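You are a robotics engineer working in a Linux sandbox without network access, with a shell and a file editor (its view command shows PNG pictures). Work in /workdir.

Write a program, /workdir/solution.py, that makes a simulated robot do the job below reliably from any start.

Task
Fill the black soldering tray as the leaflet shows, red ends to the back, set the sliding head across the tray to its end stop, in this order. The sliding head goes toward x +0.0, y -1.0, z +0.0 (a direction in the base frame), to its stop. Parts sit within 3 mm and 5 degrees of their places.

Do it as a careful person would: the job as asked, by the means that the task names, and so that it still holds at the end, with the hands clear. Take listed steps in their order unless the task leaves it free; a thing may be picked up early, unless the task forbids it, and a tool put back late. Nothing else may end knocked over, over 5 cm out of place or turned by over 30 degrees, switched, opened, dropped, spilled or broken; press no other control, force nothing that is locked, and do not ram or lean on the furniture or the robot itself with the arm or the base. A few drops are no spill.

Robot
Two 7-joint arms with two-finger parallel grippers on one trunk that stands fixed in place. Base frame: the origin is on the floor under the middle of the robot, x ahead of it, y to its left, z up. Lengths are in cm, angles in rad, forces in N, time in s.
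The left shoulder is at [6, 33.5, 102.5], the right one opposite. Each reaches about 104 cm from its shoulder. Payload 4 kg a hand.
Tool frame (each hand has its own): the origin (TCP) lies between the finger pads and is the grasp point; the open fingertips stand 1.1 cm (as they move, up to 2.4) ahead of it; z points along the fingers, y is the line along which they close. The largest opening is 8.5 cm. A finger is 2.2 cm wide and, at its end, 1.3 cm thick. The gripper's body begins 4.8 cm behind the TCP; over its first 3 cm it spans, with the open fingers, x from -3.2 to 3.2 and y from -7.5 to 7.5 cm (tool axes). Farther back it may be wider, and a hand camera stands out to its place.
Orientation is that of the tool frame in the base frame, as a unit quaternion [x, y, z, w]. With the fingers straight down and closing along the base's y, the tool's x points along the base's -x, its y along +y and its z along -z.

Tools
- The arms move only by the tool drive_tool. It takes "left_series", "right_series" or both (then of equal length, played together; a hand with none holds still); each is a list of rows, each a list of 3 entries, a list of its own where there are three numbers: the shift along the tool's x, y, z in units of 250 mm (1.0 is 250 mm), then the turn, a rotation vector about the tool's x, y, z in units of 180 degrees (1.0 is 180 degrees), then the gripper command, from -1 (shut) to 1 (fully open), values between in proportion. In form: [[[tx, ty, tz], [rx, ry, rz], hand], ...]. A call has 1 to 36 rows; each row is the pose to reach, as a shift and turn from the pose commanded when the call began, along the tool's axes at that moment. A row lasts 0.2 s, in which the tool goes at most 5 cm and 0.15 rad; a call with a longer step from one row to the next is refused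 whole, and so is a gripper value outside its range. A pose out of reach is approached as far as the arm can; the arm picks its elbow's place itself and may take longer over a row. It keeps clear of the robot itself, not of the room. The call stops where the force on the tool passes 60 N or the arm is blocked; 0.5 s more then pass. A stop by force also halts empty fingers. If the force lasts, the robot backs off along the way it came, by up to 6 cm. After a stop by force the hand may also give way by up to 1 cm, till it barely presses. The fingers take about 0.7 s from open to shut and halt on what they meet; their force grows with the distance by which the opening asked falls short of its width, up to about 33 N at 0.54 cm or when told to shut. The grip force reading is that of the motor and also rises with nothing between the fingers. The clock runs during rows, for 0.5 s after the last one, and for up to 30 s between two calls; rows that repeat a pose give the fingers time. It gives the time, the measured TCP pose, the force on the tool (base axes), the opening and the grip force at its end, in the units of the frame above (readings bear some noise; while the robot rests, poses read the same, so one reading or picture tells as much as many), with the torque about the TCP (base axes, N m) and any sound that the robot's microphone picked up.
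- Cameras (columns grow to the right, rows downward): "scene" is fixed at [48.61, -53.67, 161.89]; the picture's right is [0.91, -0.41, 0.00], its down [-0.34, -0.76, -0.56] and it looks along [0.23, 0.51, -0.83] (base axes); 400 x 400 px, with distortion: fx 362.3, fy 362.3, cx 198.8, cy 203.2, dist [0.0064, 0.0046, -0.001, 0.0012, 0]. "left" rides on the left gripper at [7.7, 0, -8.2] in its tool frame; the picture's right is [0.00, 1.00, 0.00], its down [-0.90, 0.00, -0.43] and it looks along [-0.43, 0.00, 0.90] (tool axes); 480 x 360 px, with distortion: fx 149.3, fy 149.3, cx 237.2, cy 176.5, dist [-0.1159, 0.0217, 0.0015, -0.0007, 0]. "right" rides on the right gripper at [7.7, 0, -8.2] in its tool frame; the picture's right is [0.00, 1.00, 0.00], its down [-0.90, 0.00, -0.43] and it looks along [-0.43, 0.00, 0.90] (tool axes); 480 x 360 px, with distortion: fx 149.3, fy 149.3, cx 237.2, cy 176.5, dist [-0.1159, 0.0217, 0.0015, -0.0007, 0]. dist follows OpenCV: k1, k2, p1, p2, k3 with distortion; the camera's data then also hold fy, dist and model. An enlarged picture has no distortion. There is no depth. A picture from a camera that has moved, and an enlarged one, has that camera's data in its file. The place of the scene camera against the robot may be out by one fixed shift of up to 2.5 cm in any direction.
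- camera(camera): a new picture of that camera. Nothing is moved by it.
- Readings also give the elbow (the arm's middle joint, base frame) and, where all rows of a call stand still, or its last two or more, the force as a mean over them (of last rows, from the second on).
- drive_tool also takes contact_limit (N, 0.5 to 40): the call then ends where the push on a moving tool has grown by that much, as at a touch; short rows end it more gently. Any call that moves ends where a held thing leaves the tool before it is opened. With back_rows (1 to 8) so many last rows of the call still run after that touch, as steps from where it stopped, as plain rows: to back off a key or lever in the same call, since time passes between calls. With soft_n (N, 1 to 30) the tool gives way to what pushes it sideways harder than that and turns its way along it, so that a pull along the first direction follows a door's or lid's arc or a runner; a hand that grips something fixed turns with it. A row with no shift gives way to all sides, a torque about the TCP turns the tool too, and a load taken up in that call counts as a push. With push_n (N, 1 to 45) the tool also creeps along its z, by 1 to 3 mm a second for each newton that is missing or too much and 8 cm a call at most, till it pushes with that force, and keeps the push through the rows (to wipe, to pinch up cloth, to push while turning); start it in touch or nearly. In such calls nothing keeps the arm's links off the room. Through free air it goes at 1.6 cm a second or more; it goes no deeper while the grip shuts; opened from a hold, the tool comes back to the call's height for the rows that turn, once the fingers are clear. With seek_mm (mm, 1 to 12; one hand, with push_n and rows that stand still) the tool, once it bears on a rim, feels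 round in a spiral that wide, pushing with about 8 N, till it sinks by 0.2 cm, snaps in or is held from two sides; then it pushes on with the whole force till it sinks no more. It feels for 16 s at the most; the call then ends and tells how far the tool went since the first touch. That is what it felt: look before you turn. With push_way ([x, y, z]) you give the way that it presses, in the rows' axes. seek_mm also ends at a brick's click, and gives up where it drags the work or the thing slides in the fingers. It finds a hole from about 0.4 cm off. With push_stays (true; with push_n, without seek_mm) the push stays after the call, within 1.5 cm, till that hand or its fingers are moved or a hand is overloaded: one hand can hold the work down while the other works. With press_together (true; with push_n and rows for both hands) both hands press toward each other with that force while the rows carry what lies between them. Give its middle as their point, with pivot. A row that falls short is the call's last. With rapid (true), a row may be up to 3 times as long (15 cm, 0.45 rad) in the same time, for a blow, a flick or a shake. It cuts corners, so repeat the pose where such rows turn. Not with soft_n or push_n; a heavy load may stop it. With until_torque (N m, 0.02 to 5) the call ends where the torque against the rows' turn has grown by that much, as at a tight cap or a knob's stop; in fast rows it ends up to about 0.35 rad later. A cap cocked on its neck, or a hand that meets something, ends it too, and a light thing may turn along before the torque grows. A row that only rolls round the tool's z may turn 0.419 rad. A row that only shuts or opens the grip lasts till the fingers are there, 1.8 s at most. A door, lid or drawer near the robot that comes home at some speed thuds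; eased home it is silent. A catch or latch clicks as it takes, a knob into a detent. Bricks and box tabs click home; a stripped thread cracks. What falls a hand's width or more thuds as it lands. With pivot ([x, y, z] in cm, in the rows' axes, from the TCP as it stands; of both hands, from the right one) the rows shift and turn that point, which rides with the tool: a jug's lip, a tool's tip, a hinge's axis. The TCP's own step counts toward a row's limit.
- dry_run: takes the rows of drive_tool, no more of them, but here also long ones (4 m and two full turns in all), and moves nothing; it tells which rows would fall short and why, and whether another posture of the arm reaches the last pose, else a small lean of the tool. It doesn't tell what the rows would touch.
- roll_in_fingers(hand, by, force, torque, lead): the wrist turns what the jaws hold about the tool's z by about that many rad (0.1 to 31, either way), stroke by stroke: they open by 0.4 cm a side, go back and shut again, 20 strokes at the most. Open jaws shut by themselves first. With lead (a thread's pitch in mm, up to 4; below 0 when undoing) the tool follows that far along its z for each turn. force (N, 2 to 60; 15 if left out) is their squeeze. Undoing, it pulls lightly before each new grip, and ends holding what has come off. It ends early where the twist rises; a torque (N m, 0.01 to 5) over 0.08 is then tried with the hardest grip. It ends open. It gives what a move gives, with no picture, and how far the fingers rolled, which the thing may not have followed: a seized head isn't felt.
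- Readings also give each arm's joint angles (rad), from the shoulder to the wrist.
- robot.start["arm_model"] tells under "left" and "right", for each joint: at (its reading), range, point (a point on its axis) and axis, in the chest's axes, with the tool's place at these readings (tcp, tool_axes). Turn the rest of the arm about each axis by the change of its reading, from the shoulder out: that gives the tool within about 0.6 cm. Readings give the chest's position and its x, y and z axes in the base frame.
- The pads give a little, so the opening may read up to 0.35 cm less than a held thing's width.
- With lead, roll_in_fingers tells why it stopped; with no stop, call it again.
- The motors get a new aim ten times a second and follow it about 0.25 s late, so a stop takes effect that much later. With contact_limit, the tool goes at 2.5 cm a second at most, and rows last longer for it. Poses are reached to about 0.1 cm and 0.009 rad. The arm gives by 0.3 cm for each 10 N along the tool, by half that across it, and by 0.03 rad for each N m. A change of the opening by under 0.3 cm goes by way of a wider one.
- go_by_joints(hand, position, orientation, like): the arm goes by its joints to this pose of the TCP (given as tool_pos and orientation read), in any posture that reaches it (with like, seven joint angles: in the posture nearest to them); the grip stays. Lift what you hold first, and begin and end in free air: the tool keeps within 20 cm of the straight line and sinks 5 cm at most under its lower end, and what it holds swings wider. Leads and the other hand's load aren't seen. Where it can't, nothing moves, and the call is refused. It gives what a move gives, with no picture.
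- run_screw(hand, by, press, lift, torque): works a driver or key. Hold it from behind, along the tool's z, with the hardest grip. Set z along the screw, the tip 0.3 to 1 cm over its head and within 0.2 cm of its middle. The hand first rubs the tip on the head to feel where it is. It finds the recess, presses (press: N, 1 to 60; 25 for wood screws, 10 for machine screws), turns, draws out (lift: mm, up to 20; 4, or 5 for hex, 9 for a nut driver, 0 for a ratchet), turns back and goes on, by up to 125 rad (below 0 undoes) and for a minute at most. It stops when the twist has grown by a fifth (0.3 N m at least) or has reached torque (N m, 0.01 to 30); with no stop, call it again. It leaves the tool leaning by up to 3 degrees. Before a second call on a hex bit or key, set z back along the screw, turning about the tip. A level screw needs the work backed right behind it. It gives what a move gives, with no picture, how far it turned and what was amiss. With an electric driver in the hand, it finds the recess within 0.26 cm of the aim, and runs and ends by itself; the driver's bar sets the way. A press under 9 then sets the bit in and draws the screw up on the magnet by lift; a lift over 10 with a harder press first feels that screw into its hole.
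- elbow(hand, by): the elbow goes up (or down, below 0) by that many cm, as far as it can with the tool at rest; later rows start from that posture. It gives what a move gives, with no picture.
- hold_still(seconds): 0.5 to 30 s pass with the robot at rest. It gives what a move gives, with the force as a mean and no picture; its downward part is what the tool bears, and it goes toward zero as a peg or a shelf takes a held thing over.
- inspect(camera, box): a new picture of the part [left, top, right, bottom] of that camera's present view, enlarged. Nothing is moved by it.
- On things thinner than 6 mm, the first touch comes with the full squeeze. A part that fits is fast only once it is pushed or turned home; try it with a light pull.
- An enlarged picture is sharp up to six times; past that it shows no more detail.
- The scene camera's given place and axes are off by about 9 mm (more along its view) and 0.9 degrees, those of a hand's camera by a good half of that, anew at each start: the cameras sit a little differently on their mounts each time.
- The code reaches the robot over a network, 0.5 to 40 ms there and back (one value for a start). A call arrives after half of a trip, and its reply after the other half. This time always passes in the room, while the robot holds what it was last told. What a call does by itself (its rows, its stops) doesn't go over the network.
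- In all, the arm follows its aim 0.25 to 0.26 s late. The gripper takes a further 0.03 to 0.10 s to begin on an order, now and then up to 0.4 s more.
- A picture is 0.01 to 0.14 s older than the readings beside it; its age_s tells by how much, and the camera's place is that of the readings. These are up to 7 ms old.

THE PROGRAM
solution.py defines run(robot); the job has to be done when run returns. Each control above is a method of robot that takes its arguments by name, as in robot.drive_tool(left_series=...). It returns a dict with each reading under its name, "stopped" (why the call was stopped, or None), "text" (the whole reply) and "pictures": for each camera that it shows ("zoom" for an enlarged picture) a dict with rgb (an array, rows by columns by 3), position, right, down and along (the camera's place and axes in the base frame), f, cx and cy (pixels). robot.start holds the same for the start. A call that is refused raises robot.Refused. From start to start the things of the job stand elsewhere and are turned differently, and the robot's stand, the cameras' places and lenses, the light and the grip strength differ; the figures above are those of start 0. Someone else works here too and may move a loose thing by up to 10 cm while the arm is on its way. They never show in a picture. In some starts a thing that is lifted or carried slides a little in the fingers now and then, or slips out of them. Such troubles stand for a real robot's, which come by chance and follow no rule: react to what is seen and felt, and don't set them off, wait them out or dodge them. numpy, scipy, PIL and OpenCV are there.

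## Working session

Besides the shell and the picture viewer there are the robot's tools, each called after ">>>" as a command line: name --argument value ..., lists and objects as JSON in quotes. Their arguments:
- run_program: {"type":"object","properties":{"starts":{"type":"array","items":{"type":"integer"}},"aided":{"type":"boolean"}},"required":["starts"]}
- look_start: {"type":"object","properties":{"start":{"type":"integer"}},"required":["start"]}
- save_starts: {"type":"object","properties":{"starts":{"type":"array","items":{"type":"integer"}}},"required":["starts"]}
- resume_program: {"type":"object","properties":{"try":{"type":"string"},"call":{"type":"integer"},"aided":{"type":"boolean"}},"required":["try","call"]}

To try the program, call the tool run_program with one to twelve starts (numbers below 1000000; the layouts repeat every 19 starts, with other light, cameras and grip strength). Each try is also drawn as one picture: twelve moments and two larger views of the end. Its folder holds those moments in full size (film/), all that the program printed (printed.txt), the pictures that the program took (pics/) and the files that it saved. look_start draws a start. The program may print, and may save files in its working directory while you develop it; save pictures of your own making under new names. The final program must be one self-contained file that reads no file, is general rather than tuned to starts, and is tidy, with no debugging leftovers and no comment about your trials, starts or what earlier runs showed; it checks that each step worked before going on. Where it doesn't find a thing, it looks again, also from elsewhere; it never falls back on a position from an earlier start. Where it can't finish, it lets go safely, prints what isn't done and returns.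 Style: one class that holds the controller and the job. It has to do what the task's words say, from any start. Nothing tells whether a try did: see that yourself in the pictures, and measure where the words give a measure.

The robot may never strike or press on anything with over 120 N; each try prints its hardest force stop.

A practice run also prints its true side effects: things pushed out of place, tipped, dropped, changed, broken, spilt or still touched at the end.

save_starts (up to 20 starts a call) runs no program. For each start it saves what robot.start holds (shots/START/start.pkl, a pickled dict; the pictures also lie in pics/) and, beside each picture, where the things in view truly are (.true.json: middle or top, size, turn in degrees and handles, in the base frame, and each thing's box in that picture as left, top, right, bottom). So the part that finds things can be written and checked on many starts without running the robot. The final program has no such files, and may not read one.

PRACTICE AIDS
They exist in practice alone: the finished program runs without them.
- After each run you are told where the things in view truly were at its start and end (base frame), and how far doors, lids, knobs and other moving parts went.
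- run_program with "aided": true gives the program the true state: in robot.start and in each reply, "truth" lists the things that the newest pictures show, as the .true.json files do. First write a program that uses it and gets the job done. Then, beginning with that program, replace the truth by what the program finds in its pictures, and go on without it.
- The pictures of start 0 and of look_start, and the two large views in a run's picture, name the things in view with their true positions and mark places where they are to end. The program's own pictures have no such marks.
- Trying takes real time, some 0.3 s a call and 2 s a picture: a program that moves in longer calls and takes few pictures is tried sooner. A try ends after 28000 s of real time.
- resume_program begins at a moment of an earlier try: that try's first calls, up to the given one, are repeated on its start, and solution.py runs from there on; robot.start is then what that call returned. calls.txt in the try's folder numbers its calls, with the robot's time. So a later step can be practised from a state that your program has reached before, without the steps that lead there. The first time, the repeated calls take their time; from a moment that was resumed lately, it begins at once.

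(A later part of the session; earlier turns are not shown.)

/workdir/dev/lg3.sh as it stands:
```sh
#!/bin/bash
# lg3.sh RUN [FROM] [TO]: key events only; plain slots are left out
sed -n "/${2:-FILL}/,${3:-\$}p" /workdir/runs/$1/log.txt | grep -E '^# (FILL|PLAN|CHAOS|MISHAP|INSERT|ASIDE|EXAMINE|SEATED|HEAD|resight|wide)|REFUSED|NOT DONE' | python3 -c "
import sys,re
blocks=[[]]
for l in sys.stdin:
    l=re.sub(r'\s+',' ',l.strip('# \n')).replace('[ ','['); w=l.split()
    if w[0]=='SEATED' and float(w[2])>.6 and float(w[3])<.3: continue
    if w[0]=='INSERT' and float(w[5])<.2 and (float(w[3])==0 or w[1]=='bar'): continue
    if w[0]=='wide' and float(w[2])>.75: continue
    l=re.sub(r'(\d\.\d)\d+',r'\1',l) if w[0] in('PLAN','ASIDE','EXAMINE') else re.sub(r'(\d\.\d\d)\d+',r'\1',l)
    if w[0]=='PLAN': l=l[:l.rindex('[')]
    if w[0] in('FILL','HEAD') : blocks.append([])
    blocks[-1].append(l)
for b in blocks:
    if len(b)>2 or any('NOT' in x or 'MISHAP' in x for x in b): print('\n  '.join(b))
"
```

>>> run_program --starts '[100,112,113,114,115,116,117,118,119,120,121,122]'

```text
start 100: the program ran to its end; ended at 737 s after 311 calls; force stops 0; side effects: none; picture: runs/043_start100/film.png
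truly, at the start (base frame, cm): red-ended solar panel middle [55.7, 26.0, 75.5], turned 178.0 degrees; red-ended solar panel middle [55.5, 19.3, 75.5], turned -180.0 degrees; red-ended solar panel middle [55.4, 12.6, 75.5], turned -1.0 degrees; red-ended solar panel middle [55.2, 5.9, 75.5], turned 177.0 degrees; red-ended solar panel middle [55.0, -0.8, 75.5], turned -3.0 degrees; red-ended solar panel middle [54.8, -7.5, 75.5], turned 178.0 degrees; red-ended solar panel middle [54.6, -14.2, 75.5], turned 176.0 degrees; red-ended solar panel middle [54.5, -20.9, 75.5], turned -2.0 degrees; copper link middle [60.2, 34.5, 74.7], turned -30.0 degrees; copper link middle [68.8, 35.4, 74.7], turned 24.0 degrees; copper link middle [75.8, 32.4, 74.7], turned 21.0 degrees; copper link middle [85.2, 34.6, 74.7], turned -12.0 degrees; hold-down bar middle [71.3, -29.2, 74.6], turned 5.0 degrees; hold-down bar middle [73.0, -35.1, 74.6], turned 1.0 degrees; sliding head middle [76.1, 21.0, 85.6], slid to 0.0 (shut 0.0, open 41.0); long panel board middle [55.1, 2.5, 74.7], turned -92.0 degrees
truly, at the end (base frame, cm): red-ended solar panel middle [67.4, 1.2, 76.1], turned 180.0 degrees; red-ended solar panel middle [73.7, 1.1, 76.1], turned 180.0 degrees; red-ended solar panel middle [67.4, 7.2, 76.1], turned -180.0 degrees; red-ended solar panel middle [73.7, 7.3, 76.1], turned 180.0 degrees; red-ended solar panel middle [67.3, -5.1, 76.1], turned -180.0 degrees; red-ended solar panel middle [73.6, -5.0, 76.1], turned 180.0 degrees; red-ended solar panel middle [73.7, -11.2, 76.1], turned 180.0 degrees; red-ended solar panel middle [67.4, -11.2, 76.1], turned -180.0 degrees; copper link middle [70.6, 1.1, 77.0], turned -90.0 degrees; copper link middle [70.5,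 7.3, 77.0], turned 90.0 degrees; copper link middle [70.5, -11.3, 77.0], turned -90.0 degrees; copper link middle [70.5, -5.2, 77.0], turned -90.0 degrees; hold-down bar middle [73.7, -2.0, 76.9], turned 90.0 degrees; hold-down bar middle [67.3, -2.0, 76.9], turned 90.0 degrees; sliding head middle [76.1, -20.0, 85.6], slid to 41.0 (shut 0.0, open 41.0); red test lead middle [59.5, 47.8, 74.3]
truly, parts that move: sliding head slides from 0 (shut) to 410 (open) mm: 0 at the start, 0 to 410 on the way, 410 at the end
Done: the tray is filled and the head stands at its stop.

start 112: the program ran to its end; ended at 721 s after 303 calls; force stops 0; side effects: none; picture: runs/043_start112/film.png
truly, at the start (base frame, cm): red-ended solar panel middle [56.6, 25.3, 75.5], turned 180.0 degrees; red-ended solar panel middle [56.6, 18.6, 75.5], turned -178.0 degrees; red-ended solar panel middle [56.5, 11.9, 75.5], turned 1.0 degrees; red-ended solar panel middle [56.5, 5.2, 75.5], turned 179.0 degrees; red-ended solar panel middle [56.4, -1.5, 75.5], turned -1.0 degrees; red-ended solar panel middle [56.4, -8.2, 75.5], turned 180.0 degrees; red-ended solar panel middle [56.3, -14.9, 75.5], turned 178.0 degrees; red-ended solar panel middle [56.3, -21.6, 75.5], turned 0.0 degrees; copper link middle [73.4, 37.7, 74.7], turned -5.0 degrees; copper link middle [70.7, 32.8, 74.7], turned 20.0 degrees; copper link middle [67.3, 29.3, 74.7], turned 1.0 degrees; copper link middle [88.1, 25.1, 74.7], turned 2.0 degrees; hold-down bar middle [68.8, -28.8, 74.6], turned -3.0 degrees; hold-down bar middle [78.5, -39.4, 74.6], turned 20.0 degrees; sliding head middle [76.1, 21.0, 85.6], slid to 0.0 (shut 0.0, open 41.0); red test lead middle [59.5, 47.8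, 74.3]
truly, at the end (base frame, cm): red-ended solar panel middle [67.4, 1.1, 76.1], turned 180.0 degrees; red-ended solar panel middle [73.7, 1.1, 76.1], turned 180.0 degrees; red-ended solar panel middle [67.4, 7.2, 76.1], turned 180.0 degrees; red-ended solar panel middle [73.7, 7.2, 76.1], turned -180.0 degrees; red-ended solar panel middle [67.4, -5.1, 76.1], turned -180.0 degrees; red-ended solar panel middle [73.7, -5.1, 76.1], turned 180.0 degrees; red-ended solar panel middle [73.7, -11.4, 76.1], turned -180.0 degrees; red-ended solar panel middle [67.3, -11.3, 76.1], turned 180.0 degrees; copper link middle [70.5, -5.2, 77.0], turned -90.0 degrees; copper link middle [70.5, 1.1, 77.0], turned -90.0 degrees; copper link middle [70.5, 7.3, 77.0], turned 91.0 degrees; copper link middle [70.5, -11.3, 77.0], turned -90.0 degrees; hold-down bar middle [73.7, -2.1, 76.9], turned -90.0 degrees; hold-down bar middle [67.4, -2.1, 76.9], turned 90.0 degrees; sliding head middle [76.1, -20.0, 85.6], slid to 41.0 (shut 0.0, open 41.0); red test lead middle [59.5, 47.8, 74.3]
truly, parts that move: sliding head slides from 0 (shut) to 410 (open) mm: 0 at the start, 0 to 410 on the way, 410 at the end
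Done: the tray is filled and the head stands at its stop.

start 113: the program ran to its end; ended at 660 s after 288 calls; force stops 0; side effects: none; picture: runs/043_start113/film.png
truly, at the start (base frame, cm): red-ended solar panel middle [54.5, 32.7, 75.5], turned -179.0 degrees; red-ended solar panel middle [54.7, 26.0, 75.5], turned -177.0 degrees; red-ended solar panel middle [54.8, 19.3, 75.5], turned 2.0 degrees; red-ended solar panel middle [55.0, 12.6, 75.5], turned -180.0 degrees; red-ended solar panel middle [55.1, 5.9, 75.5], turned 0.0 degrees; red-ended solar panel middle [55.3, -0.8, 75.5], turned -179.0 degrees; red-ended solar panel middle [55.4, -7.5, 75.5], turned 179.0 degrees; red-ended solar panel middle [55.6, -14.2, 75.5], turned 1.0 degrees; copper link middle [61.4, 30.2, 74.7], turned 2.0 degrees; copper link middle [75.8, 35.7, 74.7], turned -23.0 degrees; copper link middle [66.4, 32.4, 74.7], turned 1.0 degrees; copper link middle [73.6, 30.4, 74.7], turned 9.0 degrees; hold-down bar middle [71.7, -27.6, 74.6], turned -3.0 degrees; hold-down bar middle [81.1, -35.6, 74.6], turned 3.0 degrees; sliding head middle [76.1, 21.0, 85.6], slid to 0.0 (shut 0.0, open 41.0); long panel board middle [55.0, 9.3, 74.7], turned -89.0 degrees
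truly, at the end (base frame, cm): red-ended solar panel middle [67.4, 1.1, 76.1], turned -180.0 degrees; red-ended solar panel middle [67.3, -5.1, 76.1], turned -180.0 degrees; red-ended solar panel middle [67.4, 7.3, 76.1], turned -180.0 degrees; red-ended solar panel middle [73.7, 7.2, 76.1], turned -180.0 degrees; red-ended solar panel middle [67.4, -11.2, 76.1], turned 180.0 degrees; red-ended solar panel middle [73.7, 1.0, 76.1], turned 180.0 degrees; red-ended solar panel middle [73.7, -5.1, 76.1], turned 180.0 degrees; red-ended solar panel middle [73.6, -11.2, 76.1], turned -180.0 degrees; copper link middle [70.6, 7.3, 77.0], turned 90.0 degrees; copper link middle [70.6, -5.1, 77.0], turned -90.0 degrees; copper link middle [70.5, -11.2, 77.0], turned -91.0 degrees; copper link middle [70.6, 1.1, 77.0], turned -90.0 degrees; hold-down bar middle [73.6, -2.0, 76.9], turned 90.0 degrees; hold-down bar middle [67.3, -2.0, 76.9], turned 90.0 degrees; sliding head middle [76.1, -20.0, 85.6], slid to 41.0 (shut 0.0, open 41.0); red test lead middle [59.5, 47.8, 74.3]
truly, parts that move: sliding head slides from 0 (shut) to 410 (open) mm: 0 at the start, 0 to 410 on the way, 410 at the end
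Done: the tray is filled and the head stands at its stop.

start 114: the program ran to its end; ended at 755 s after 328 calls; force stops 0; side effects: none; picture: runs/043_start114/film.png
truly, at the start (base frame, cm): red-ended solar panel middle [55.1, 23.0, 75.5], turned -177.0 degrees; red-ended solar panel middle [55.4, 16.3, 75.5], turned -175.0 degrees; red-ended solar panel middle [55.7, 9.6, 75.5], turned 4.0 degrees; red-ended solar panel middle [56.1, 2.9, 75.5], turned -178.0 degrees; red-ended solar panel middle [56.4, -3.7, 75.5], turned 2.0 degrees; red-ended solar panel middle [56.7, -10.4, 75.5], turned -177.0 degrees; red-ended solar panel middle [57.1, -17.1, 75.5], turned -179.0 degrees; red-ended solar panel middle [57.4, -23.8, 75.5], turned 3.0 degrees; copper link middle [65.4, 32.3, 74.7], turned -24.0 degrees; copper link middle [69.4, 30.1, 74.7], turned 9.0 degrees; copper link middle [75.8, 29.5, 74.7], turned -14.0 degrees; copper link middle [89.2, 19.7, 74.7], turned 36.0 degrees; hold-down bar middle [70.2, -30.8, 74.6], turned -3.0 degrees; hold-down bar middle [68.3, -36.9, 74.6], turned 7.0 degrees; sliding head middle [76.1, 21.0, 85.6], slid to 0.0 (shut 0.0, open 41.0); long panel board middle [56.2, -0.4, 74.7], turned -87.0 degrees
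truly, at the end (base frame, cm): red-ended solar panel middle [67.4, 1.1, 76.1], turned 180.0 degrees; red-ended solar panel middle [73.6, 1.1, 76.1], turned -180.0 degrees; red-ended solar panel middle [67.4, 7.3, 76.1], turned -180.0 degrees; red-ended solar panel middle [73.7, 7.3, 76.1], turned 180.0 degrees; red-ended solar panel middle [67.4, -11.2, 76.1], turned -180.0 degrees; red-ended solar panel middle [73.7, -5.1, 76.1], turned -180.0 degrees; red-ended solar panel middle [73.7, -11.3, 76.1], turned -180.0 degrees; red-ended solar panel middle [67.3, -5.1, 76.1], turned -180.0 degrees; copper link middle [70.4, 1.1, 77.0], turned -90.0 degrees; copper link middle [70.5, -5.1, 77.0], turned -90.0 degrees; copper link middle [70.5, 7.4, 77.0], turned -90.0 degrees; copper link middle [70.6, -11.4, 77.0], turned -90.0 degrees; hold-down bar middle [73.7, -2.0, 76.9], turned 90.0 degrees; hold-down bar middle [67.4, -1.9, 76.9], turned 90.0 degrees; sliding head middle [76.1, -20.0, 85.6], slid to 41.0 (shut 0.0, open 41.0); red test lead middle [59.5, 47.8, 74.3]
truly, parts that move: sliding head slides from 0 (shut) to 410 (open) mm: 0 at the start, 0 to 410 on the way, 410 at the end
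Done: the tray is filled and the head stands at its stop.

start 115: the program ran to its end; ended at 647 s after 284 calls; force stops 0; side effects: none; picture: runs/043_start115/film.png
truly, at the start (base frame, cm): red-ended solar panel middle [57.5, 29.0, 75.5], turned 179.0 degrees; red-ended solar panel middle [57.5, 22.3, 75.5], turned -179.0 degrees; red-ended solar panel middle [57.4, 15.6, 75.5], turned 0.0 degrees; red-ended solar panel middle [57.3, 8.9, 75.5], turned 178.0 degrees; red-ended solar panel middle [57.3, 2.2, 75.5], turned -2.0 degrees; red-ended solar panel middle [57.2, -4.5, 75.5], turned 179.0 degrees; red-ended solar panel middle [57.1, -11.2, 75.5], turned 177.0 degrees; red-ended solar panel middle [57.0, -17.9, 75.5], turned -1.0 degrees; copper link middle [64.9, 31.8, 74.7], turned -13.0 degrees; copper link middle [68.4, 31.8, 74.7], turned -23.0 degrees; copper link middle [72.9, 33.5, 74.7], turned -14.0 degrees; copper link middle [88.3, 27.8, 74.7], turned -17.0 degrees; hold-down bar middle [72.2, -31.2, 74.6], turned -2.0 degrees; hold-down bar middle [70.7, -37.6, 74.6], turned -11.0 degrees; sliding head middle [76.1, 21.0, 85.6], slid to 0.0 (shut 0.0, open 41.0); red test lead middle [59.5, 47.8, 74.3]
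truly, at the end (base frame, cm): red-ended solar panel middle [67.3, 1.1, 76.1], turned 180.0 degrees; red-ended solar panel middle [67.3, -5.1, 76.1], turned 180.0 degrees; red-ended solar panel middle [67.3, 7.3, 76.1], turned -180.0 degrees; red-ended solar panel middle [73.7, 7.4, 76.1], turned -180.0 degrees; red-ended solar panel middle [67.3, -11.3, 76.1], turned -180.0 degrees; red-ended solar panel middle [73.7, 1.1, 76.1], turned -180.0 degrees; red-ended solar panel middle [73.7, -5.1, 76.1], turned -180.0 degrees; red-ended solar panel middle [73.7, -11.3, 76.1], turned -180.0 degrees; copper link middle [70.4, 1.1, 77.0], turned -90.0 degrees; copper link middle [70.6, 7.3, 77.0], turned -91.0 degrees; copper link middle [70.5, -5.2, 77.0], turned -90.0 degrees; copper link middle [70.4, -11.3, 77.0], turned -90.0 degrees; hold-down bar middle [73.6, -2.1, 76.9], turned 90.0 degrees; hold-down bar middle [67.3, -2.1, 76.9], turned -90.0 degrees; sliding head middle [76.1, -20.0, 85.6], slid to 41.0 (shut 0.0, open 41.0); red test lead middle [59.5, 47.8, 74.3]
truly, parts that move: sliding head slides from 0 (shut) to 410 (open) mm: 0 at the start, 0 to 410 on the way, 410 at the end
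Done: the tray is filled and the head stands at its stop.

start 116: the program ran to its end; ended at 731 s after 314 calls; force stops 0; side effects: none; picture: runs/043_start116/film.png
truly, at the start (base frame, cm): red-ended solar panel middle [57.7, 30.0, 75.5], turned 177.0 degrees; red-ended solar panel middle [57.3, 23.3, 75.5], turned 179.0 degrees; red-ended solar panel middle [56.9, 16.6, 75.5], turned -2.0 degrees; red-ended solar panel middle [56.6, 9.9, 75.5], turned 176.0 degrees; red-ended solar panel middle [56.2, 3.2, 75.5], turned -4.0 degrees; red-ended solar panel middle [55.8, -3.5, 75.5], turned 177.0 degrees; red-ended solar panel middle [55.4, -10.2, 75.5], turned 175.0 degrees; red-ended solar panel middle [55.0, -16.8, 75.5], turned -3.0 degrees; copper link middle [66.0, 29.7, 74.7], turned 7.0 degrees; copper link middle [73.4, 36.1, 74.7], turned 27.0 degrees; copper link middle [89.3, 23.2, 74.7], turned -11.0 degrees; copper link middle [93.0, 19.5, 74.7], turned -8.0 degrees; hold-down bar middle [71.8, -29.1, 74.6], turned 5.0 degrees; hold-down bar middle [64.3, -37.8, 74.6], turned -4.0 degrees; sliding head middle [76.1, 21.0, 85.6], slid to 0.0 (shut 0.0, open 41.0); long panel board middle [56.4, 6.6, 74.7], turned -93.0 degrees
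truly, at the end (base frame, cm): red-ended solar panel middle [67.4, 1.1, 76.1], turned 180.0 degrees; red-ended solar panel middle [67.4, -5.1, 76.1], turned 180.0 degrees; red-ended solar panel middle [67.3, 7.2, 76.1], turned 180.0 degrees; red-ended solar panel middle [73.6, 7.2, 76.1], turned -180.0 degrees; red-ended solar panel middle [67.3, -11.3, 76.1], turned -180.0 degrees; red-ended solar panel middle [73.7, 1.0, 76.1], turned 180.0 degrees; red-ended solar panel middle [73.6, -5.1, 76.1], turned -180.0 degrees; red-ended solar panel middle [73.7, -11.3, 76.1], turned 180.0 degrees; copper link middle [70.4, 7.4, 77.0], turned 90.0 degrees; copper link middle [70.6, 1.1, 77.0], turned -90.0 degrees; copper link middle [70.5, -5.1, 77.0], turned -90.0 degrees; copper link middle [70.4, -11.3, 77.0], turned -90.0 degrees; hold-down bar middle [73.7, -2.1, 76.9], turned 90.0 degrees; hold-down bar middle [67.4, -1.9, 76.9], turned -90.0 degrees; sliding head middle [76.1, -20.0, 85.6], slid to 41.0 (shut 0.0, open 41.0); red test lead middle [59.5, 47.8, 74.3]
truly, parts that move: sliding head slides from 0 (shut) to 410 (open) mm: 0 at the start, 0 to 410 on the way, 410 at the end
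Done: the tray is filled and the head stands at its stop.

start 117: the program ran to its end; ended at 638 s after 284 calls; force stops 0; side effects: none; picture: runs/043_start117/film.png
truly, at the start (base frame, cm): red-ended solar panel middle [54.2, 28.4, 75.5], turned -178.0 degrees; red-ended solar panel middle [54.4, 21.7, 75.5], turned -176.0 degrees; red-ended solar panel middle [54.7, 15.0, 75.5], turned 3.0 degrees; red-ended solar panel middle [54.9, 8.3, 75.5], turned -179.0 degrees; red-ended solar panel middle [55.2, 1.6, 75.5], turned 1.0 degrees; red-ended solar panel middle [55.4, -5.1, 75.5], turned -178.0 degrees; red-ended solar panel middle [55.6, -11.8, 75.5], turned -180.0 degrees; red-ended solar panel middle [55.9, -18.5, 75.5], turned 2.0 degrees; copper link middle [72.2, 36.9, 74.7], turned -15.0 degrees; copper link middle [63.2, 32.2, 74.7], turned -3.0 degrees; copper link middle [76.0, 31.1, 74.7], turned -32.0 degrees; copper link middle [81.2, 34.5, 74.7], turned -29.0 degrees; hold-down bar middle [74.5, -31.5, 74.6], turned -1.0 degrees; hold-down bar middle [70.3, -38.1, 74.6], turned -13.0 degrees; sliding head middle [76.1, 21.0, 85.6], slid to 0.0 (shut 0.0, open 41.0); long panel board middle [55.0, 5.0, 74.7], turned -88.0 degrees
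truly, at the end (base frame, cm): red-ended solar panel middle [67.4, 1.1, 76.1], turned -180.0 degrees; red-ended solar panel middle [67.4, -5.1, 76.1], turned 180.0 degrees; red-ended solar panel middle [67.4, 7.2, 76.1], turned 180.0 degrees; red-ended solar panel middle [73.7, 7.3, 76.1], turned -180.0 degrees; red-ended solar panel middle [67.4, -11.3, 76.1], turned 180.0 degrees; red-ended solar panel middle [73.7, 1.0, 76.1], turned 180.0 degrees; red-ended solar panel middle [73.7, -5.1, 76.1], turned -180.0 degrees; red-ended solar panel middle [73.7, -11.2, 76.1], turned -180.0 degrees; copper link middle [70.6, -11.3, 77.0], turned -91.0 degrees; copper link middle [70.6, -5.1, 77.0], turned -90.0 degrees; copper link middle [70.5, 7.4, 77.0], turned -90.0 degrees; copper link middle [70.6, 1.1, 77.0], turned -90.0 degrees; hold-down bar middle [73.7, -2.1, 76.9], turned 90.0 degrees; hold-down bar middle [67.4, -2.0, 76.9], turned -90.0 degrees; sliding head middle [76.1, -20.0, 85.6], slid to 41.0 (shut 0.0, open 41.0); red test lead middle [59.5, 47.8, 74.3]
truly, parts that move: sliding head slides from 0 (shut) to 410 (open) mm: 0 at the start, 0 to 410 on the way, 410 at the end
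Done: the tray is filled and the head stands at its stop.

start 118: the program ran to its end; ended at 721 s after 295 calls; force stops 0; side effects: none; picture: runs/043_start118/film.png
truly, at the start (base frame, cm): red-ended solar panel middle [54.5, 27.0, 75.5], turned -178.0 degrees; red-ended solar panel middle [54.7, 20.3, 75.5], turned -176.0 degrees; red-ended solar panel middle [54.9, 13.6, 75.5], turned 3.0 degrees; red-ended solar panel middle [55.1, 6.9, 75.5], turned -179.0 degrees; red-ended solar panel middle [55.3, 0.2, 75.5], turned 1.0 degrees; red-ended solar panel middle [55.5, -6.5, 75.5], turned -178.0 degrees; red-ended solar panel middle [55.7, -13.2, 75.5], turned 180.0 degrees; red-ended solar panel middle [56.0, -19.9, 75.5], turned 2.0 degrees; copper link middle [66.4, 29.6, 74.7], turned 8.0 degrees; copper link middle [61.3, 33.0, 74.7], turned 11.0 degrees; copper link middle [85.9, 31.7, 74.7], turned -33.0 degrees; copper link middle [90.4, 29.6, 74.7], turned 17.0 degrees; hold-down bar middle [68.9, -28.8, 74.6], turned 6.0 degrees; hold-down bar middle [72.7, -39.9, 74.6], turned -6.0 degrees; sliding head middle [76.1, 21.0, 85.6], slid to 0.0 (shut 0.0, open 41.0); long panel board middle [55.2, 3.6, 74.7], turned -88.0 degrees
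truly, at the end (base frame, cm): red-ended solar panel middle [67.4, 7.3, 76.1], turned -180.0 degrees; red-ended solar panel middle [67.3, 1.0, 76.1], turned 180.0 degrees; red-ended solar panel middle [67.4, -5.1, 76.1], turned -180.0 degrees; red-ended solar panel middle [73.7, 7.2, 76.1], turned 180.0 degrees; red-ended solar panel middle [67.4, -11.3, 76.1], turned -180.0 degrees; red-ended solar panel middle [73.7, 1.1, 76.1], turned -180.0 degrees; red-ended solar panel middle [73.6, -5.1, 76.1], turned -180.0 degrees; red-ended solar panel middle [73.6, -11.3, 76.1], turned -180.0 degrees; copper link middle [70.6, 7.3, 77.0], turned 90.0 degrees; copper link middle [70.5, -5.1, 77.0], turned 90.0 degrees; copper link middle [70.5, 1.2, 77.0], turned -90.0 degrees; copper link middle [70.5, -11.3, 77.0], turned -89.0 degrees; hold-down bar middle [73.7, -2.1, 76.9], turned 90.0 degrees; hold-down bar middle [67.4, -2.1, 76.9], turned 90.0 degrees; sliding head middle [76.1, -20.0, 85.6], slid to 41.0 (shut 0.0, open 41.0); red test lead middle [59.5, 47.8, 74.3]
truly, parts that move: sliding head slides from 0 (shut) to 410 (open) mm: 0 at the start, 0 to 410 on the way, 410 at the end
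Done: the tray is filled and the head stands at its stop.

start 119: the program ran to its end; ended at 712 s after 303 calls; force stops 0; side effects: none; picture: runs/043_start119/film.png
truly, at the start (base frame, cm): red-ended solar panel middle [55.7, 26.0, 75.5], turned 178.0 degrees; red-ended solar panel middle [55.5, 19.3, 75.5], turned -180.0 degrees; red-ended solar panel middle [55.4, 12.6, 75.5], turned -1.0 degrees; red-ended solar panel middle [55.2, 5.9, 75.5], turned 177.0 degrees; red-ended solar panel middle [55.0, -0.8, 75.5], turned -3.0 degrees; red-ended solar panel middle [54.8, -7.5, 75.5], turned 178.0 degrees; red-ended solar panel middle [54.6, -14.2, 75.5], turned 176.0 degrees; red-ended solar panel middle [54.5, -20.9, 75.5], turned -2.0 degrees; copper link middle [60.2, 34.5, 74.7], turned -30.0 degrees; copper link middle [68.8, 35.4, 74.7], turned 24.0 degrees; copper link middle [75.8, 32.4, 74.7], turned 21.0 degrees; copper link middle [85.2, 34.6, 74.7], turned -12.0 degrees; hold-down bar middle [71.3, -29.2, 74.6], turned 5.0 degrees; hold-down bar middle [73.0, -35.1, 74.6], turned 1.0 degrees; sliding head middle [76.1, 21.0, 85.6], slid to 0.0 (shut 0.0, open 41.0); long panel board middle [55.1, 2.5, 74.7], turned -92.0 degrees
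truly, at the end (base frame, cm): red-ended solar panel middle [67.3, 1.1, 76.1], turned 180.0 degrees; red-ended solar panel middle [73.7, 1.1, 76.1], turned 180.0 degrees; red-ended solar panel middle [67.4, 7.2, 76.1], turned 180.0 degrees; red-ended solar panel middle [73.7, 7.3, 76.1], turned 180.0 degrees; red-ended solar panel middle [67.3, -5.1, 76.1], turned -180.0 degrees; red-ended solar panel middle [73.6, -5.1, 76.1], turned -180.0 degrees; red-ended solar panel middle [73.7, -11.3, 76.1], turned -180.0 degrees; red-ended solar panel middle [67.3, -11.3, 76.1], turned -180.0 degrees; copper link middle [70.5, 7.4, 77.0], turned -90.0 degrees; copper link middle [70.6, -11.3, 77.0], turned -91.0 degrees; copper link middle [70.4, -5.1, 77.0], turned -90.0 degrees; copper link middle [70.5, 1.2, 77.0], turned -90.0 degrees; hold-down bar middle [73.6, -2.1, 76.9], turned 90.0 degrees; hold-down bar middle [67.4, -2.0, 76.9], turned 90.0 degrees; sliding head middle [76.1, -20.0, 85.6], slid to 41.0 (shut 0.0, open 41.0); red test lead middle [59.5, 47.8, 74.3]
truly, parts that move: sliding head slides from 0 (shut) to 410 (open) mm: 0 at the start, 0 to 410 on the way, 410 at the end
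Done: the tray is filled and the head stands at its stop.

start 120: the program ran to its end; ended at 689 s after 291 calls; force stops 0; side effects: none; picture: runs/043_start120/film.png
truly, at the start (base frame, cm): red-ended solar panel middle [55.1, 23.9, 75.5], turned 179.0 degrees; red-ended solar panel middle [55.0, 17.2, 75.5], turned -179.0 degrees; red-ended solar panel middle [54.9, 10.5, 75.5], turned 0.0 degrees; red-ended solar panel middle [54.8, 3.8, 75.5], turned 178.0 degrees; red-ended solar panel middle [54.7, -2.9, 75.5], turned -2.0 degrees; red-ended solar panel middle [54.6, -9.6, 75.5], turned 179.0 degrees; red-ended solar panel middle [54.5, -16.3, 75.5], turned 177.0 degrees; red-ended solar panel middle [54.5, -23.0, 75.5], turned -1.0 degrees; copper link middle [61.0, 28.5, 74.7], turned 9.0 degrees; copper link middle [67.6, 34.0, 74.7], turned 6.0 degrees; copper link middle [71.9, 36.0, 74.7], turned 1.0 degrees; hold-down bar middle [73.8, -29.8, 74.6], turned 1.0 degrees; hold-down bar middle [67.7, -39.2, 74.6], turned -3.0 degrees; sliding head middle [76.1, 21.0, 85.6], slid to 0.0 (shut 0.0, open 41.0); long panel board middle [54.8, 0.4, 74.7], turned -91.0 degrees; red test lead middle [59.5, 47.8, 74.3]
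truly, at the end (base frame, cm): red-ended solar panel middle [67.4, -5.2, 76.1], turned -180.0 degrees; red-ended solar panel middle [73.7, 1.1, 76.1], turned -180.0 degrees; red-ended solar panel middle [67.3, 1.1, 76.1], turned -180.0 degrees; red-ended solar panel middle [73.7, 7.2, 76.1], turned 180.0 degrees; red-ended solar panel middle [67.3, -11.3, 76.1], turned 180.0 degrees; red-ended solar panel middle [73.7, -5.1, 76.1], turned 180.0 degrees; red-ended solar panel middle [73.7, -11.3, 76.1], turned 180.0 degrees; red-ended solar panel middle [67.3, 7.2, 76.1], turned -180.0 degrees; copper link middle [70.5, 7.4, 77.0], turned 90.0 degrees; copper link middle [70.5, 1.0, 77.0], turned -90.0 degrees; copper link middle [70.6, -5.2, 77.0], turned -90.0 degrees; copper link middle [70.6, -11.3, 77.0], turned -90.0 degrees; hold-down bar middle [73.7, -2.1, 76.9], turned 90.0 degrees; hold-down bar middle [67.3, -2.1, 76.9], turned -90.0 degrees; sliding head middle [76.1, -20.0, 85.6], slid to 41.0 (shut 0.0, open 41.0); red test lead middle [59.5, 47.8, 74.3]
truly, parts that move: sliding head slides from 0 (shut) to 410 (open) mm: 0 at the start, 0 to 410 on the way, 410 at the end
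Done: the tray is filled and the head stands at its stop.

start 121: the program ran to its end; ended at 715 s after 299 calls; force stops 0; side effects: none; picture: runs/043_start121/film.png
truly, at the start (base frame, cm): red-ended solar panel middle [57.4, 29.0, 75.5], turned 180.0 degrees; red-ended solar panel middle [57.4, 22.3, 75.5], turned -178.0 degrees; red-ended solar panel middle [57.3, 15.6, 75.5], turned 1.0 degrees; red-ended solar panel middle [57.2, 8.9, 75.5], turned 179.0 degrees; red-ended solar panel middle [57.2, 2.2, 75.5], turned -1.0 degrees; red-ended solar panel middle [57.1, -4.5, 75.5], turned 180.0 degrees; red-ended solar panel middle [57.1, -11.2, 75.5], turned 178.0 degrees; red-ended solar panel middle [57.0, -17.9, 75.5], turned 0.0 degrees; copper link middle [71.9, 35.7, 74.7], turned -13.0 degrees; copper link middle [64.5, 28.8, 74.7], turned 2.0 degrees; copper link middle [87.3, 24.5, 74.7], turned -13.0 degrees; copper link middle [77.1, 34.0, 74.7], turned -5.0 degrees; hold-down bar middle [67.4, -30.8, 74.6], turned 0.0 degrees; hold-down bar middle [74.8, -38.1, 74.6], turned -2.0 degrees; sliding head middle [76.1, 21.0, 85.6], slid to 0.0 (shut 0.0, open 41.0); long panel board middle [57.2, 5.6, 74.7], turned -90.0 degrees
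truly, at the end (base frame, cm): red-ended solar panel middle [67.4, 1.1, 76.1], turned -180.0 degrees; red-ended solar panel middle [67.3, -5.1, 76.1], turned -180.0 degrees; red-ended solar panel middle [67.4, 7.4, 76.1], turned 180.0 degrees; red-ended solar panel middle [73.7, 7.2, 76.1], turned 180.0 degrees; red-ended solar panel middle [67.3, -11.3, 76.1], turned 180.0 degrees; red-ended solar panel middle [73.7, 1.1, 76.1], turned -180.0 degrees; red-ended solar panel middle [73.7, -5.1, 76.1], turned -180.0 degrees; red-ended solar panel middle [73.7, -11.3, 76.1], turned 180.0 degrees; copper link middle [70.6, 1.1, 77.0], turned -90.0 degrees; copper link middle [70.5, 7.3, 77.0], turned 89.0 degrees; copper link middle [70.5, -11.3, 77.0], turned -91.0 degrees; copper link middle [70.5, -5.2, 77.0], turned -90.0 degrees; hold-down bar middle [73.7, -2.0, 76.9], turned -90.0 degrees; hold-down bar middle [67.4, -1.9, 76.9], turned -90.0 degrees; sliding head middle [76.1, -20.0, 85.6], slid to 41.0 (shut 0.0, open 41.0); red test lead middle [59.5, 47.8, 74.3]
truly, parts that move: sliding head slides from 0 (shut) to 410 (open) mm: 0 at the start, 0 to 410 on the way, 410 at the end
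Done: the tray is filled and the head stands at its stop.

start 122: the program ran to its end; ended at 705 s after 307 calls; force stops 0; side effects: none; picture: runs/043_start122/film.png
truly, at the start (base frame, cm): red-ended solar panel middle [57.6, 26.8, 75.5], turned 177.0 degrees; red-ended solar panel middle [57.3, 20.1, 75.5], turned 179.0 degrees; red-ended solar panel middle [57.0, 13.4, 75.5], turned -2.0 degrees; red-ended solar panel middle [56.7, 6.7, 75.5], turned 176.0 degrees; red-ended solar panel middle [56.4, 0.0, 75.5], turned -4.0 degrees; red-ended solar panel middle [56.1, -6.6, 75.5], turned 177.0 degrees; red-ended solar panel middle [55.7, -13.3, 75.5], turned 175.0 degrees; red-ended solar panel middle [55.4, -20.0, 75.5], turned -3.0 degrees; copper link middle [63.8, 31.8, 74.7], turned 25.0 degrees; copper link middle [77.1, 35.8, 74.7], turned 5.0 degrees; copper link middle [72.2, 33.6, 74.7], turned -2.0 degrees; copper link middle [73.9, 29.5, 74.7], turned -1.0 degrees; hold-down bar middle [65.2, -29.1, 74.6], turned 7.0 degrees; hold-down bar middle [74.2, -39.7, 74.6], turned 3.0 degrees; sliding head middle [76.1, 21.0, 85.6], slid to 0.0 (shut 0.0, open 41.0); red test lead middle [59.5, 47.8, 74.3]
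truly, at the end (base frame, cm): red-ended solar panel middle [67.4, 1.1, 76.1], turned 180.0 degrees; red-ended solar panel middle [73.6, 1.1, 76.1], turned -180.0 degrees; red-ended solar panel middle [67.3, 7.3, 76.1], turned 180.0 degrees; red-ended solar panel middle [73.6, 7.2, 76.1], turned -180.0 degrees; red-ended solar panel middle [67.3, -5.1, 76.1], turned 180.0 degrees; red-ended solar panel middle [73.7, -5.1, 76.1], turned -180.0 degrees; red-ended solar panel middle [73.7, -11.3, 76.1], turned -180.0 degrees; red-ended solar panel middle [67.4, -11.3, 76.1], turned -180.0 degrees; copper link middle [70.4, 7.3, 77.0], turned 90.0 degrees; copper link middle [70.6, -11.3, 77.0], turned -90.0 degrees; copper link middle [70.5, -5.1, 77.0], turned -90.0 degrees; copper link middle [70.4, 1.0, 77.0], turned -90.0 degrees; hold-down bar middle [73.6, -2.1, 76.9], turned 90.0 degrees; hold-down bar middle [67.3, -2.1, 76.9], turned 90.0 degrees; sliding head middle [76.1, -20.0, 85.6], slid to 41.0 (shut 0.0, open 41.0); red test lead middle [59.5, 47.8, 74.3]
truly, parts that move: sliding head slides from 0 (shut) to 410 (open) mm: 0 at the start, 0 to 410 on the way, 410 at the end
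Done: the tray is filled and the head stands at its stop.
```

```bash
cd /workdir; for r in runs/043_*; do echo "== $r"; dev/lg3.sh $(basename $r) | cut -c1-150; done
```

```text
== runs/043_start100
FILL 8 link call 166 t 345.8
  PLAN left link [60.2 34.4 74.6] cost 3.8 room 0.9 att [-7. -13. -30.] 0.8 2.0 
  MISHAP a part slipped out of the fingers
  EXAMINE 0.9 3 [59.5 26.6 75.3] tilt 22.7
  PLAN left link [68.9 35.3 74.6] cost 3.8 room 0.9 att [-6. 14. -157.] 0.8 2.0 
FILL 10 link call 214 t 480.8
  PLAN left link [85.1 34.5 74.7] cost 4.0 room 0.9 att [-6. -29. -12.] 0.8 2.0 
  wide hold 0.65 [0.07 0.02 0.15 -0.00 -0.09 -0.00]
FILL 12 bar call 248 t 590.4
  PLAN right bar [70.6 -29.5 76.5] cost 3.6 room 0.9 att [1. -23. 3.] 1.3 2.6 
  MISHAP a bar could not be gripped
  PLAN right bar [71.1 -29.3 74.6] cost 3.6 room 0.9 att [1. -15. 4.] 1.3 2.6 
== runs/043_start112
FILL 8 link call 162 t 345.8
  PLAN left link [67.2 29.3 74.5] cost 3.7 room 0.9 att [-0. 15. -178.] 0.8 2.0 
  SEATED link 0.57 0.03 [0.00 -0.00 -0.00 -0.00 -0. 0.02 ]
FILL 9 link call 184 t 398.0
  PLAN left link [70.6 32.8 74.6 ] cost 3.5 room 0.9 att [10. -28. 20.] 0.8 2.0 
  resight 0.79 [0.11 -0.14 0.05 0.00 -0.00 -0.00]
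FILL 10 link call 199 t 449.4
  PLAN left link [73.3 37.7 74.6] cost 4.1 room 0.9 att [-2. -30. -5.] 0.8 2.0 
  wide hold 0.75 [0.11 -0.01 -0.00 0.00 -0.14 0.00]
  SEATED link 0.57 0.15 [-0.04 -0.01 0.08 0.01 -0.02 -0.05]
FILL 11 link call 214 t 495.2
  PLAN left link [88.1 25.2 74.7] cost 11.5 room 0.9 att [-0. -20. -0.] None 8.5 
  PLAN left link [88.1 27.6 74.6] cost 7.7 room 0.9 att [-9. -25. 4.] 0.8 1.8 
== runs/043_start113
FILL 7 panel call 141 t 303.2
  PLAN left panel [54.6 19.2 75.3] cost 2.9 room 0.9 att [-0. 10. -178.] 3.6 4.8 
  INSERT panel wobble 0.0 left 0.28
FILL 9 link call 186 t 392.4
  PLAN left link [73.5 30.1 74.6] cost 3.3 room 0.9 att [5. -30. 9.] 0.8 2.0 
  wide hold 0.75 [0.01 0.01 -0.15 0. 0.12 -0.00]
  SEATED link 0.45 0.08 [-0.00 -0.00 0.04 0.02 0.00 -0.02]
== runs/043_start114
FILL 8 link call 162 t 330.9
  PLAN left link [75.7 29.4 74.7] cost 3.6 room 0.9 att [-4. -15. -14.] 0.8 2.0 
  wide hold 0.73 [0.02 0.00 -0.16 -0. 0.06 -0. ]
  INSERT link wobble 0.0 left 0.40
  INSERT link wobble 0.1 left 0.07
FILL 9 link call 191 t 396.1
  PLAN left link [65.4 32.3 74.7] cost 3.2 room 0.9 att [-12. -27. -24.] 0.8 2.0 
  INSERT link wobble 0.0 left 0.61
  INSERT link wobble 0.1 left 0.05
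FILL 11 link call 225 t 492.9
  PLAN left link [89.0 19.7 74.7] cost 23.7 room 0.0 att [-15. -26. -30.] None 8.5 
  PLAN left link [90.6 22.0 74.6] cost 9.9 room 0.7 att [-32. -24. -54.] 1.4 2.6 
  ASIDE [75.5 31.8 74.7] tilt 0.0 att [-35. -20. -60.]
  PLAN left link [75.4 31.7 74.7] cost 5.9 room 0.9 att [10. -28. 20.] 0.8 2.3 
== runs/043_start115
FILL 10 link call 199 t 423.6
  PLAN left link [72.8 33.5 74.7] cost 3.9 room 0.9 att [-7. -29. -14.] 0.8 2.0 
  SEATED link 0.58 0.11 [-0.07 -0.02 0.01 -0.01 0.01 0.02]
FILL 11 link call 212 t 462.6
  PLAN left link [88.3 27.8 74.6] cost 4.9 room 0.9 att [-7. -24. -17.] 0.8 2.0 
  wide hold 0.74 [0.12 -0.01 -0.02 0. -0.18 -0. ]
FILL 12 bar call 231 t 519.3
  PLAN right bar [72.1 -31.1 74.6] cost 3.7 room 0.9 att [-1. -15. -2.] 1.3 2.6 
  SEATED bar 0.91 0.34 [-0.13 0.06 0.08 0.00 -0.01 -0.00]
FILL 13 bar call 250 t 561.9
  PLAN right bar [70.8 -37.6 74.5] cost 3.5 room 0.9 att [2. 10. 169.] 1.3 2.6 
  SEATED bar 0.86 0.34 [-0.20 0.06 0.07 0.00 -0.01 -0.00]
== runs/043_start116
FILL 8 link call 164 t 341.5
  PLAN left link [66.0 29.6 74.5] cost 3.7 room 0.9 att [-2. 15. -173.] 0.8 2.0 
  SEATED link 0.56 0.15 [0.01 0.05 0.11 0.01 -0.00 0.02]
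FILL 9 link call 186 t 390.9
  PLAN left link [73.4 36.0 74.6 ] cost 3.7 room 0.9 att [14. -27. 27.] 0.8 2.0 
  SEATED link 0.45 0.13 [0.02 0.03 0.03 0.06 -0.01 0.02 ]
FILL 10 link call 203 t 448.8
  PLAN left link [89.3 23.1 74.6] cost 8.3 room 0.9 att [-23. -21. -28.] 0.8 2.2 
  wide hold 0.68 [0.14 -0.00 0.00 -0.00 0.14 -0. ]
FILL 11 link call 216 t 501.4
  PLAN left link [93.0 19.3 74.6] cost 12.3 room 0.9 att [-19. -33. -30.] None 8.5 
  PLAN left link [94.4 21.8 74.6] cost 6.6 room 0.9 att [-17. -31. -28.] 0.8 2.5 
  PLAN left link [94.6 21.5 74.6] cost 5.6 room 0.9 att [-18. -30. -30.] 0.8 2.3 
  MISHAP a link could not be gripped
  PLAN left link [94.5 21.5 74.6] cost 6.9 room 0.9 att [-29. -34. -40.] 0.8 2.5 
  resight 0.77 [-0.08 -0.00 0.10 -0.00 -0.00 0.00]
== runs/043_start117
FILL 9 link call 185 t 385.1
  PLAN left link [81.2 34.3 74.7] cost 3.3 room 0.9 att [-14. -26. -29.] 0.8 2.0 
  wide hold 0.73 [0.10 0.01 0.15 0.00 -0.15 -0.00]
== runs/043_start118
FILL 6 panel call 127 t 297.8
  PLAN left panel [54.7 26.5 75.8] cost 3.1 room 0.9 att [-2. 6. -177.] 3.6 4.8 
  PLAN left panel [54.6 20.3 75.3] cost 2.0 room 0.9 att [0. -10. 4.] 3.6 4.8 
FILL 10 link call 204 t 478.2
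  PLAN left link [61.2 32.7 74.6] cost 3.9 room 0.9 att [-6. 29. -169.] 0.8 2.0 
  SEATED link 0.55 0.10 [-0.04 -0.05 0.00 -0.02 -0.00 0.01]
== runs/043_start119
FILL 9 link call 183 t 385.4
  PLAN left link [85.4 34.6 74.8] cost 3.5 room 0.9 att [-6. -29. -11.] 0.8 2.0 
  INSERT link wobble 0.0 left 0.52
  INSERT link wobble 0.1 left 0.64
  wide hold 0.64 [0.10 0.02 -0.03 -0.00 -0.19 -0. ]
  INSERT link wobble 0.15 left 0.10
  SEATED link 0.46 0.25 [0.06 -0.20 0.03 -0.04 0.00 -0.00]
FILL 10 link call 211 t 468.8
  PLAN left link [76.0 32.4 74.8] cost 4.1 room 0.9 att [11. -28. 21.] 0.8 2.0 
  resight 0.77 [0.14 -0.01 -0.04 -0.00 -0.00 -0.00]
  SEATED link 0.57 0.19 [0.01 0.10 0.07 0.04 0.00 0.02]
FILL 11 link call 225 t 519.9
  PLAN left link [69.0 35.3 74.8] cost 5.0 room 0.9 att [12. -27. 24.] 0.8 2.0 
  wide hold 0.74 [0.09 0.01 0.10 -0.00 -0.12 0. ]
  SEATED link 0.45 0.12 [-0.02 0.02 0.05 0.05 -0.00 -0.00]
FILL 12 bar call 247 t 576.7
  PLAN right bar [71.3 -29.2 74.6] cost 3.6 room 0.9 att [1. -15. 5.] 1.3 2.6 
  SEATED bar 0.99 0.39 [-0.19 0.04 0.11 0.00 -0.01 0.00]
FILL 13 bar call 266 t 620.1
  PLAN right bar [73.1 -35.2 74.6] cost 3.5 room 0.9 att [0. -10. 1.] 1.3 2.6 
  SEATED bar 0.97 0.40 [-0.14 0.01 0.10 0. -0.01 0.00]
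== runs/043_start120
FILL 11 link call 218 t 489.3
  PLAN left link [77.8 36.2 74.6] cost 5.5 room 0.9 att [18. -18. 45.] 0.8 2.0 
  SEATED link 0.58 0.11 [-0.03 -0.05 0.05 -0.01 0.00 0.02]
== runs/043_start121
FILL 5 panel call 114 t 249.7
  PLAN left panel [57.3 22.3 75.3] cost 3.0 room 0.9 att [-0. -10. 1.] 3.6 4.8 
  INSERT panel wobble 0.0 left 0.61
  INSERT panel wobble 0.1 left 0.05
FILL 11 link call 220 t 493.9
  PLAN left link [87.2 24.3 74.7] cost 14.7 room 0.7 att [-28. -20. -8.] 0.8 2.0 
  INSERT link wobble 0.0 left 1.98
  INSERT link wobble 0.1 left 0.08
== runs/043_start122
FILL 9 link call 189 t 402.9
  PLAN left link [73.7 29.5 74.6] cost 3.2 room 0.9 att [-1. -30. -1.] 0.8 2.0 
  INSERT link wobble 0.0 left 0.36
  INSERT link wobble 0.1 left 0.01
FILL 10 link call 209 t 459.9
  PLAN left link [72.0 33.6 74.7] cost 3.9 room 0.9 att [-1. -30. -2.] 0.8 2.0 
  wide hold 0.67 [0.08 0.01 -0.01 0. -0.13 0.00]
FILL 13 bar call 263 t 601.7
  PLAN right bar [72.9 -39.2 76.4 ] cost 3.6 room 0.9 att [2. -19. 5.] 1.3 2.6 
  MISHAP a bar could not be gripped
  PLAN right bar [74.3 -39.8 74.5] cost 3.7 room 0.9 att [0. -10. 3.] 1.3 2.6 
```

View /workdir/runs/043_start114/film.png

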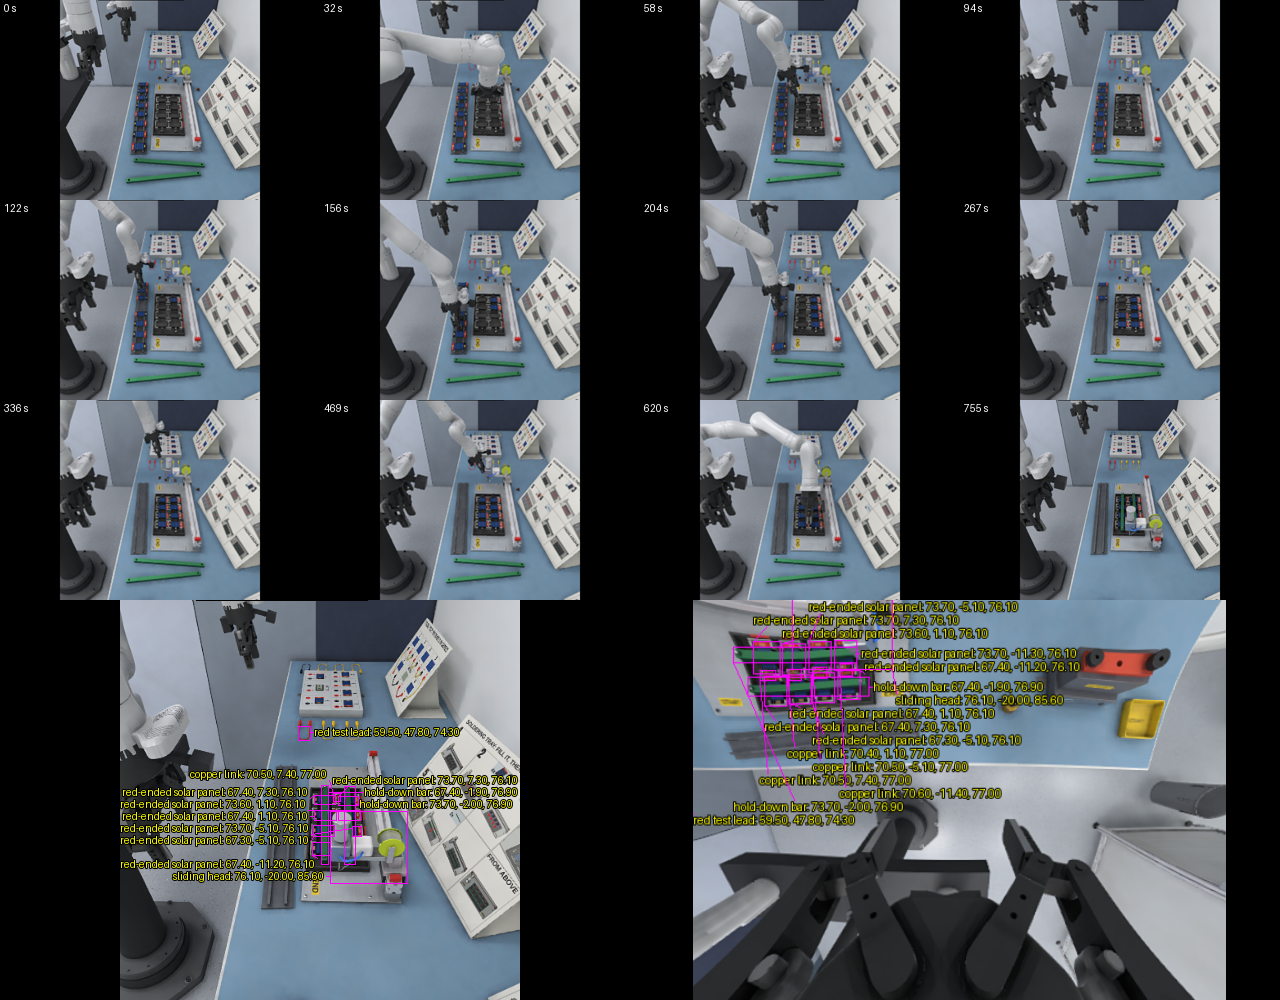

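```bash
cd /workdir; for s in 100 122; do sed -n '/FILL 12/,$p' runs/043_start$s/log.txt | grep -E 'look|identify|sight|PLAN|MISHAP|room now' | sed -E 's/  */ /g' | cut -c1-130 | head -22; echo; done; grep -h "identify bar" runs/043_*/log.txt | awk '{print $4,$7,$8,$9}' | tr '\n' ';'
```

```text
 [251] look 83 survey right [ 70.5 -34. 74. ] r=21.4
 [252] look 84 notice right [ 73.1 -35.2 75.3] r=17.1
# identify bar 0.984 [ 73.141 -35.163 74.377 0.026 -0.003 0.009]
 [253] look 85 notice right [ 71.4 -29.3 75.3] r=17.1
# identify bar 0.921 [ 70.733 -29.224 74.332 0.051 -0.147 0.057]
# PLAN right bar [ 70.638 -29.565 76.504] cost 3.649 room 0.9 att [ 1. -23. 3.] 1.39 2.6 [-0.619 -0.033 4.154]
 [256] look 86 sight right [ 76.4 -29.3 77.4] r=14.8
# sight 0.365 [-0.485 0.309 0.202 -0.069 0.095 0.024]
# sight 0.823 [-0.28 0.264 0.027 -0.001 0.112 0.022]
# room now 2.956 stretch 55.229
# MISHAP a bar could not be gripped
 [262] look 87 survey right [ 70.5 -34. 74. ] r=21.4
 [263] look 88 notice right [ 71.4 -29.3 75.3] r=17.1
# identify bar 0.881 [ 71.21 -29.295 74.254 -0.061 -0.053 0.066]
# PLAN right bar [ 71.184 -29.363 74.696] cost 3.636 room 0.9 att [ 1. -15. 4.] 1.39 2.6 [0. 0. 4.2]
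 [266] look 89 sight right [ 77. -29. 74.7] r=14.8
# sight 1.0 [ 0.22 0.254 -0.323 -0.004 0.001 0.013]
# room now 2.768 stretch 57.328
 [272] look 90 look_at_slot right [73.6 3.8 79.2] r=13.9
 [277] look 91 look_at_slot right [73.6 3.8 75.8] r=13.9
# PLAN right bar [ 73.123 -35.159 74.53 ] cost 3.568 room 0.9 att [ 0. -10. 1.] 1.39 2.6 [0. 0. 4.2]
 [280] look 92 sight right [ 79. -35.1 74.5] r=14.8

 [247] look 81 survey right [ 70.4 -34.1 74. ] r=21.4
 [248] look 82 notice right [ 74. -39.4 75.3] r=17.1
# identify bar 0.875 [ 73.218 -39.676 74.116 -0.064 -0.159 0.083]
 [249] look 83 notice right [ 65.1 -29. 75.3] r=17.1
# identify bar 1.0 [ 65.019 -28.827 74.259 0.105 0.009 0.126]
# PLAN right bar [ 65.058 -28.863 74.539] cost 3.641 room 0.9 att [ 2. -15. 7.] 1.39 2.6 [0. 0. 4.2]
 [252] look 84 sight right [ 70.8 -28.1 74.5] r=14.8
# sight 1.0 [ 0.287 -0.316 -0.399 -0.024 0.003 0.004]
# room now 3.0 stretch 51.429
 [258] look 85 look_at_slot right [73.6 3.7 79.2] r=13.9
 [263] look 86 look_at_slot right [73.6 3.7 75.8] r=13.9
# PLAN right bar [ 72.975 -39.221 76.46 ] cost 3.693 room 0.9 att [ 2. -19. 5.] 1.39 2.6 [-0.65 -0.058 4.149]
 [266] look 87 sight right [ 78.8 -38.7 77.4] r=14.8
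# sight 0.383 [-0.641 -0.36 0.11 -0.004 0.032 -0.024]
# sight 0.992 [-0.405 -0.324 -0.025 -0.02 0.126 -0.035]
# room now 3.0 stretch 60.668
# MISHAP a bar could not be gripped
 [272] look 88 survey right [ 70.4 -34.1 74. ] r=21.4
 [273] look 89 notice right [ 74.3 -39.8 75.3] r=17.1
# identify bar 0.985 [ 74.352 -39.831 74.496 0.074 0.011 0.048]
# PLAN right bar [ 74.345 -39.82 74.549] cost 3.744 room 0.9 att [ 0. -10. 3.] 1.39 2.6 [0. 0. 4.2]
 [276] look 90 sight right [ 80.2 -39.5 74.5] r=14.8

0.984 -35.163 74.377 0.026;0.921 -29.224 74.332 0.051;0.881 -29.295 74.254 -0.061;1.0 -39.373 74.397 0.037;0.891 -28.582 73.638 -0.035;0.979 -27.438 74.315 -0.037;1.0 -35.706 74.153 -0.018;1.0 -30.808 74.483 -0.04;1.0 -36.984 74.465 -0.016;1.0 -31.115 74.357 -0.048;0.99 -37.671 74.408 -0.004;0.953 -29.105 74.502 -0.084;0.824 -37.808 73.863 -0.02;1.0 -31.326 74.329 -0.046;0.979 -37.973 74.375 -0.017;0.984 -39.916 74.22 0.007;0.984 -28.577 74.299 0.117;1.0 -35.259 74.422 0.038;0.984 -29.227 74.263 0.085;0.979 -29.846 74.257 0.062;1.0 -39.495 74.41 0.011;0.907 -37.953 74.302 -0.048;0.896 -30.647 74.424 -0.028;0.875 -39.676 74.116 -0.064;1.0 -28.827 74.259 0.105;0.985 -39.831 74.496 0.074;
```

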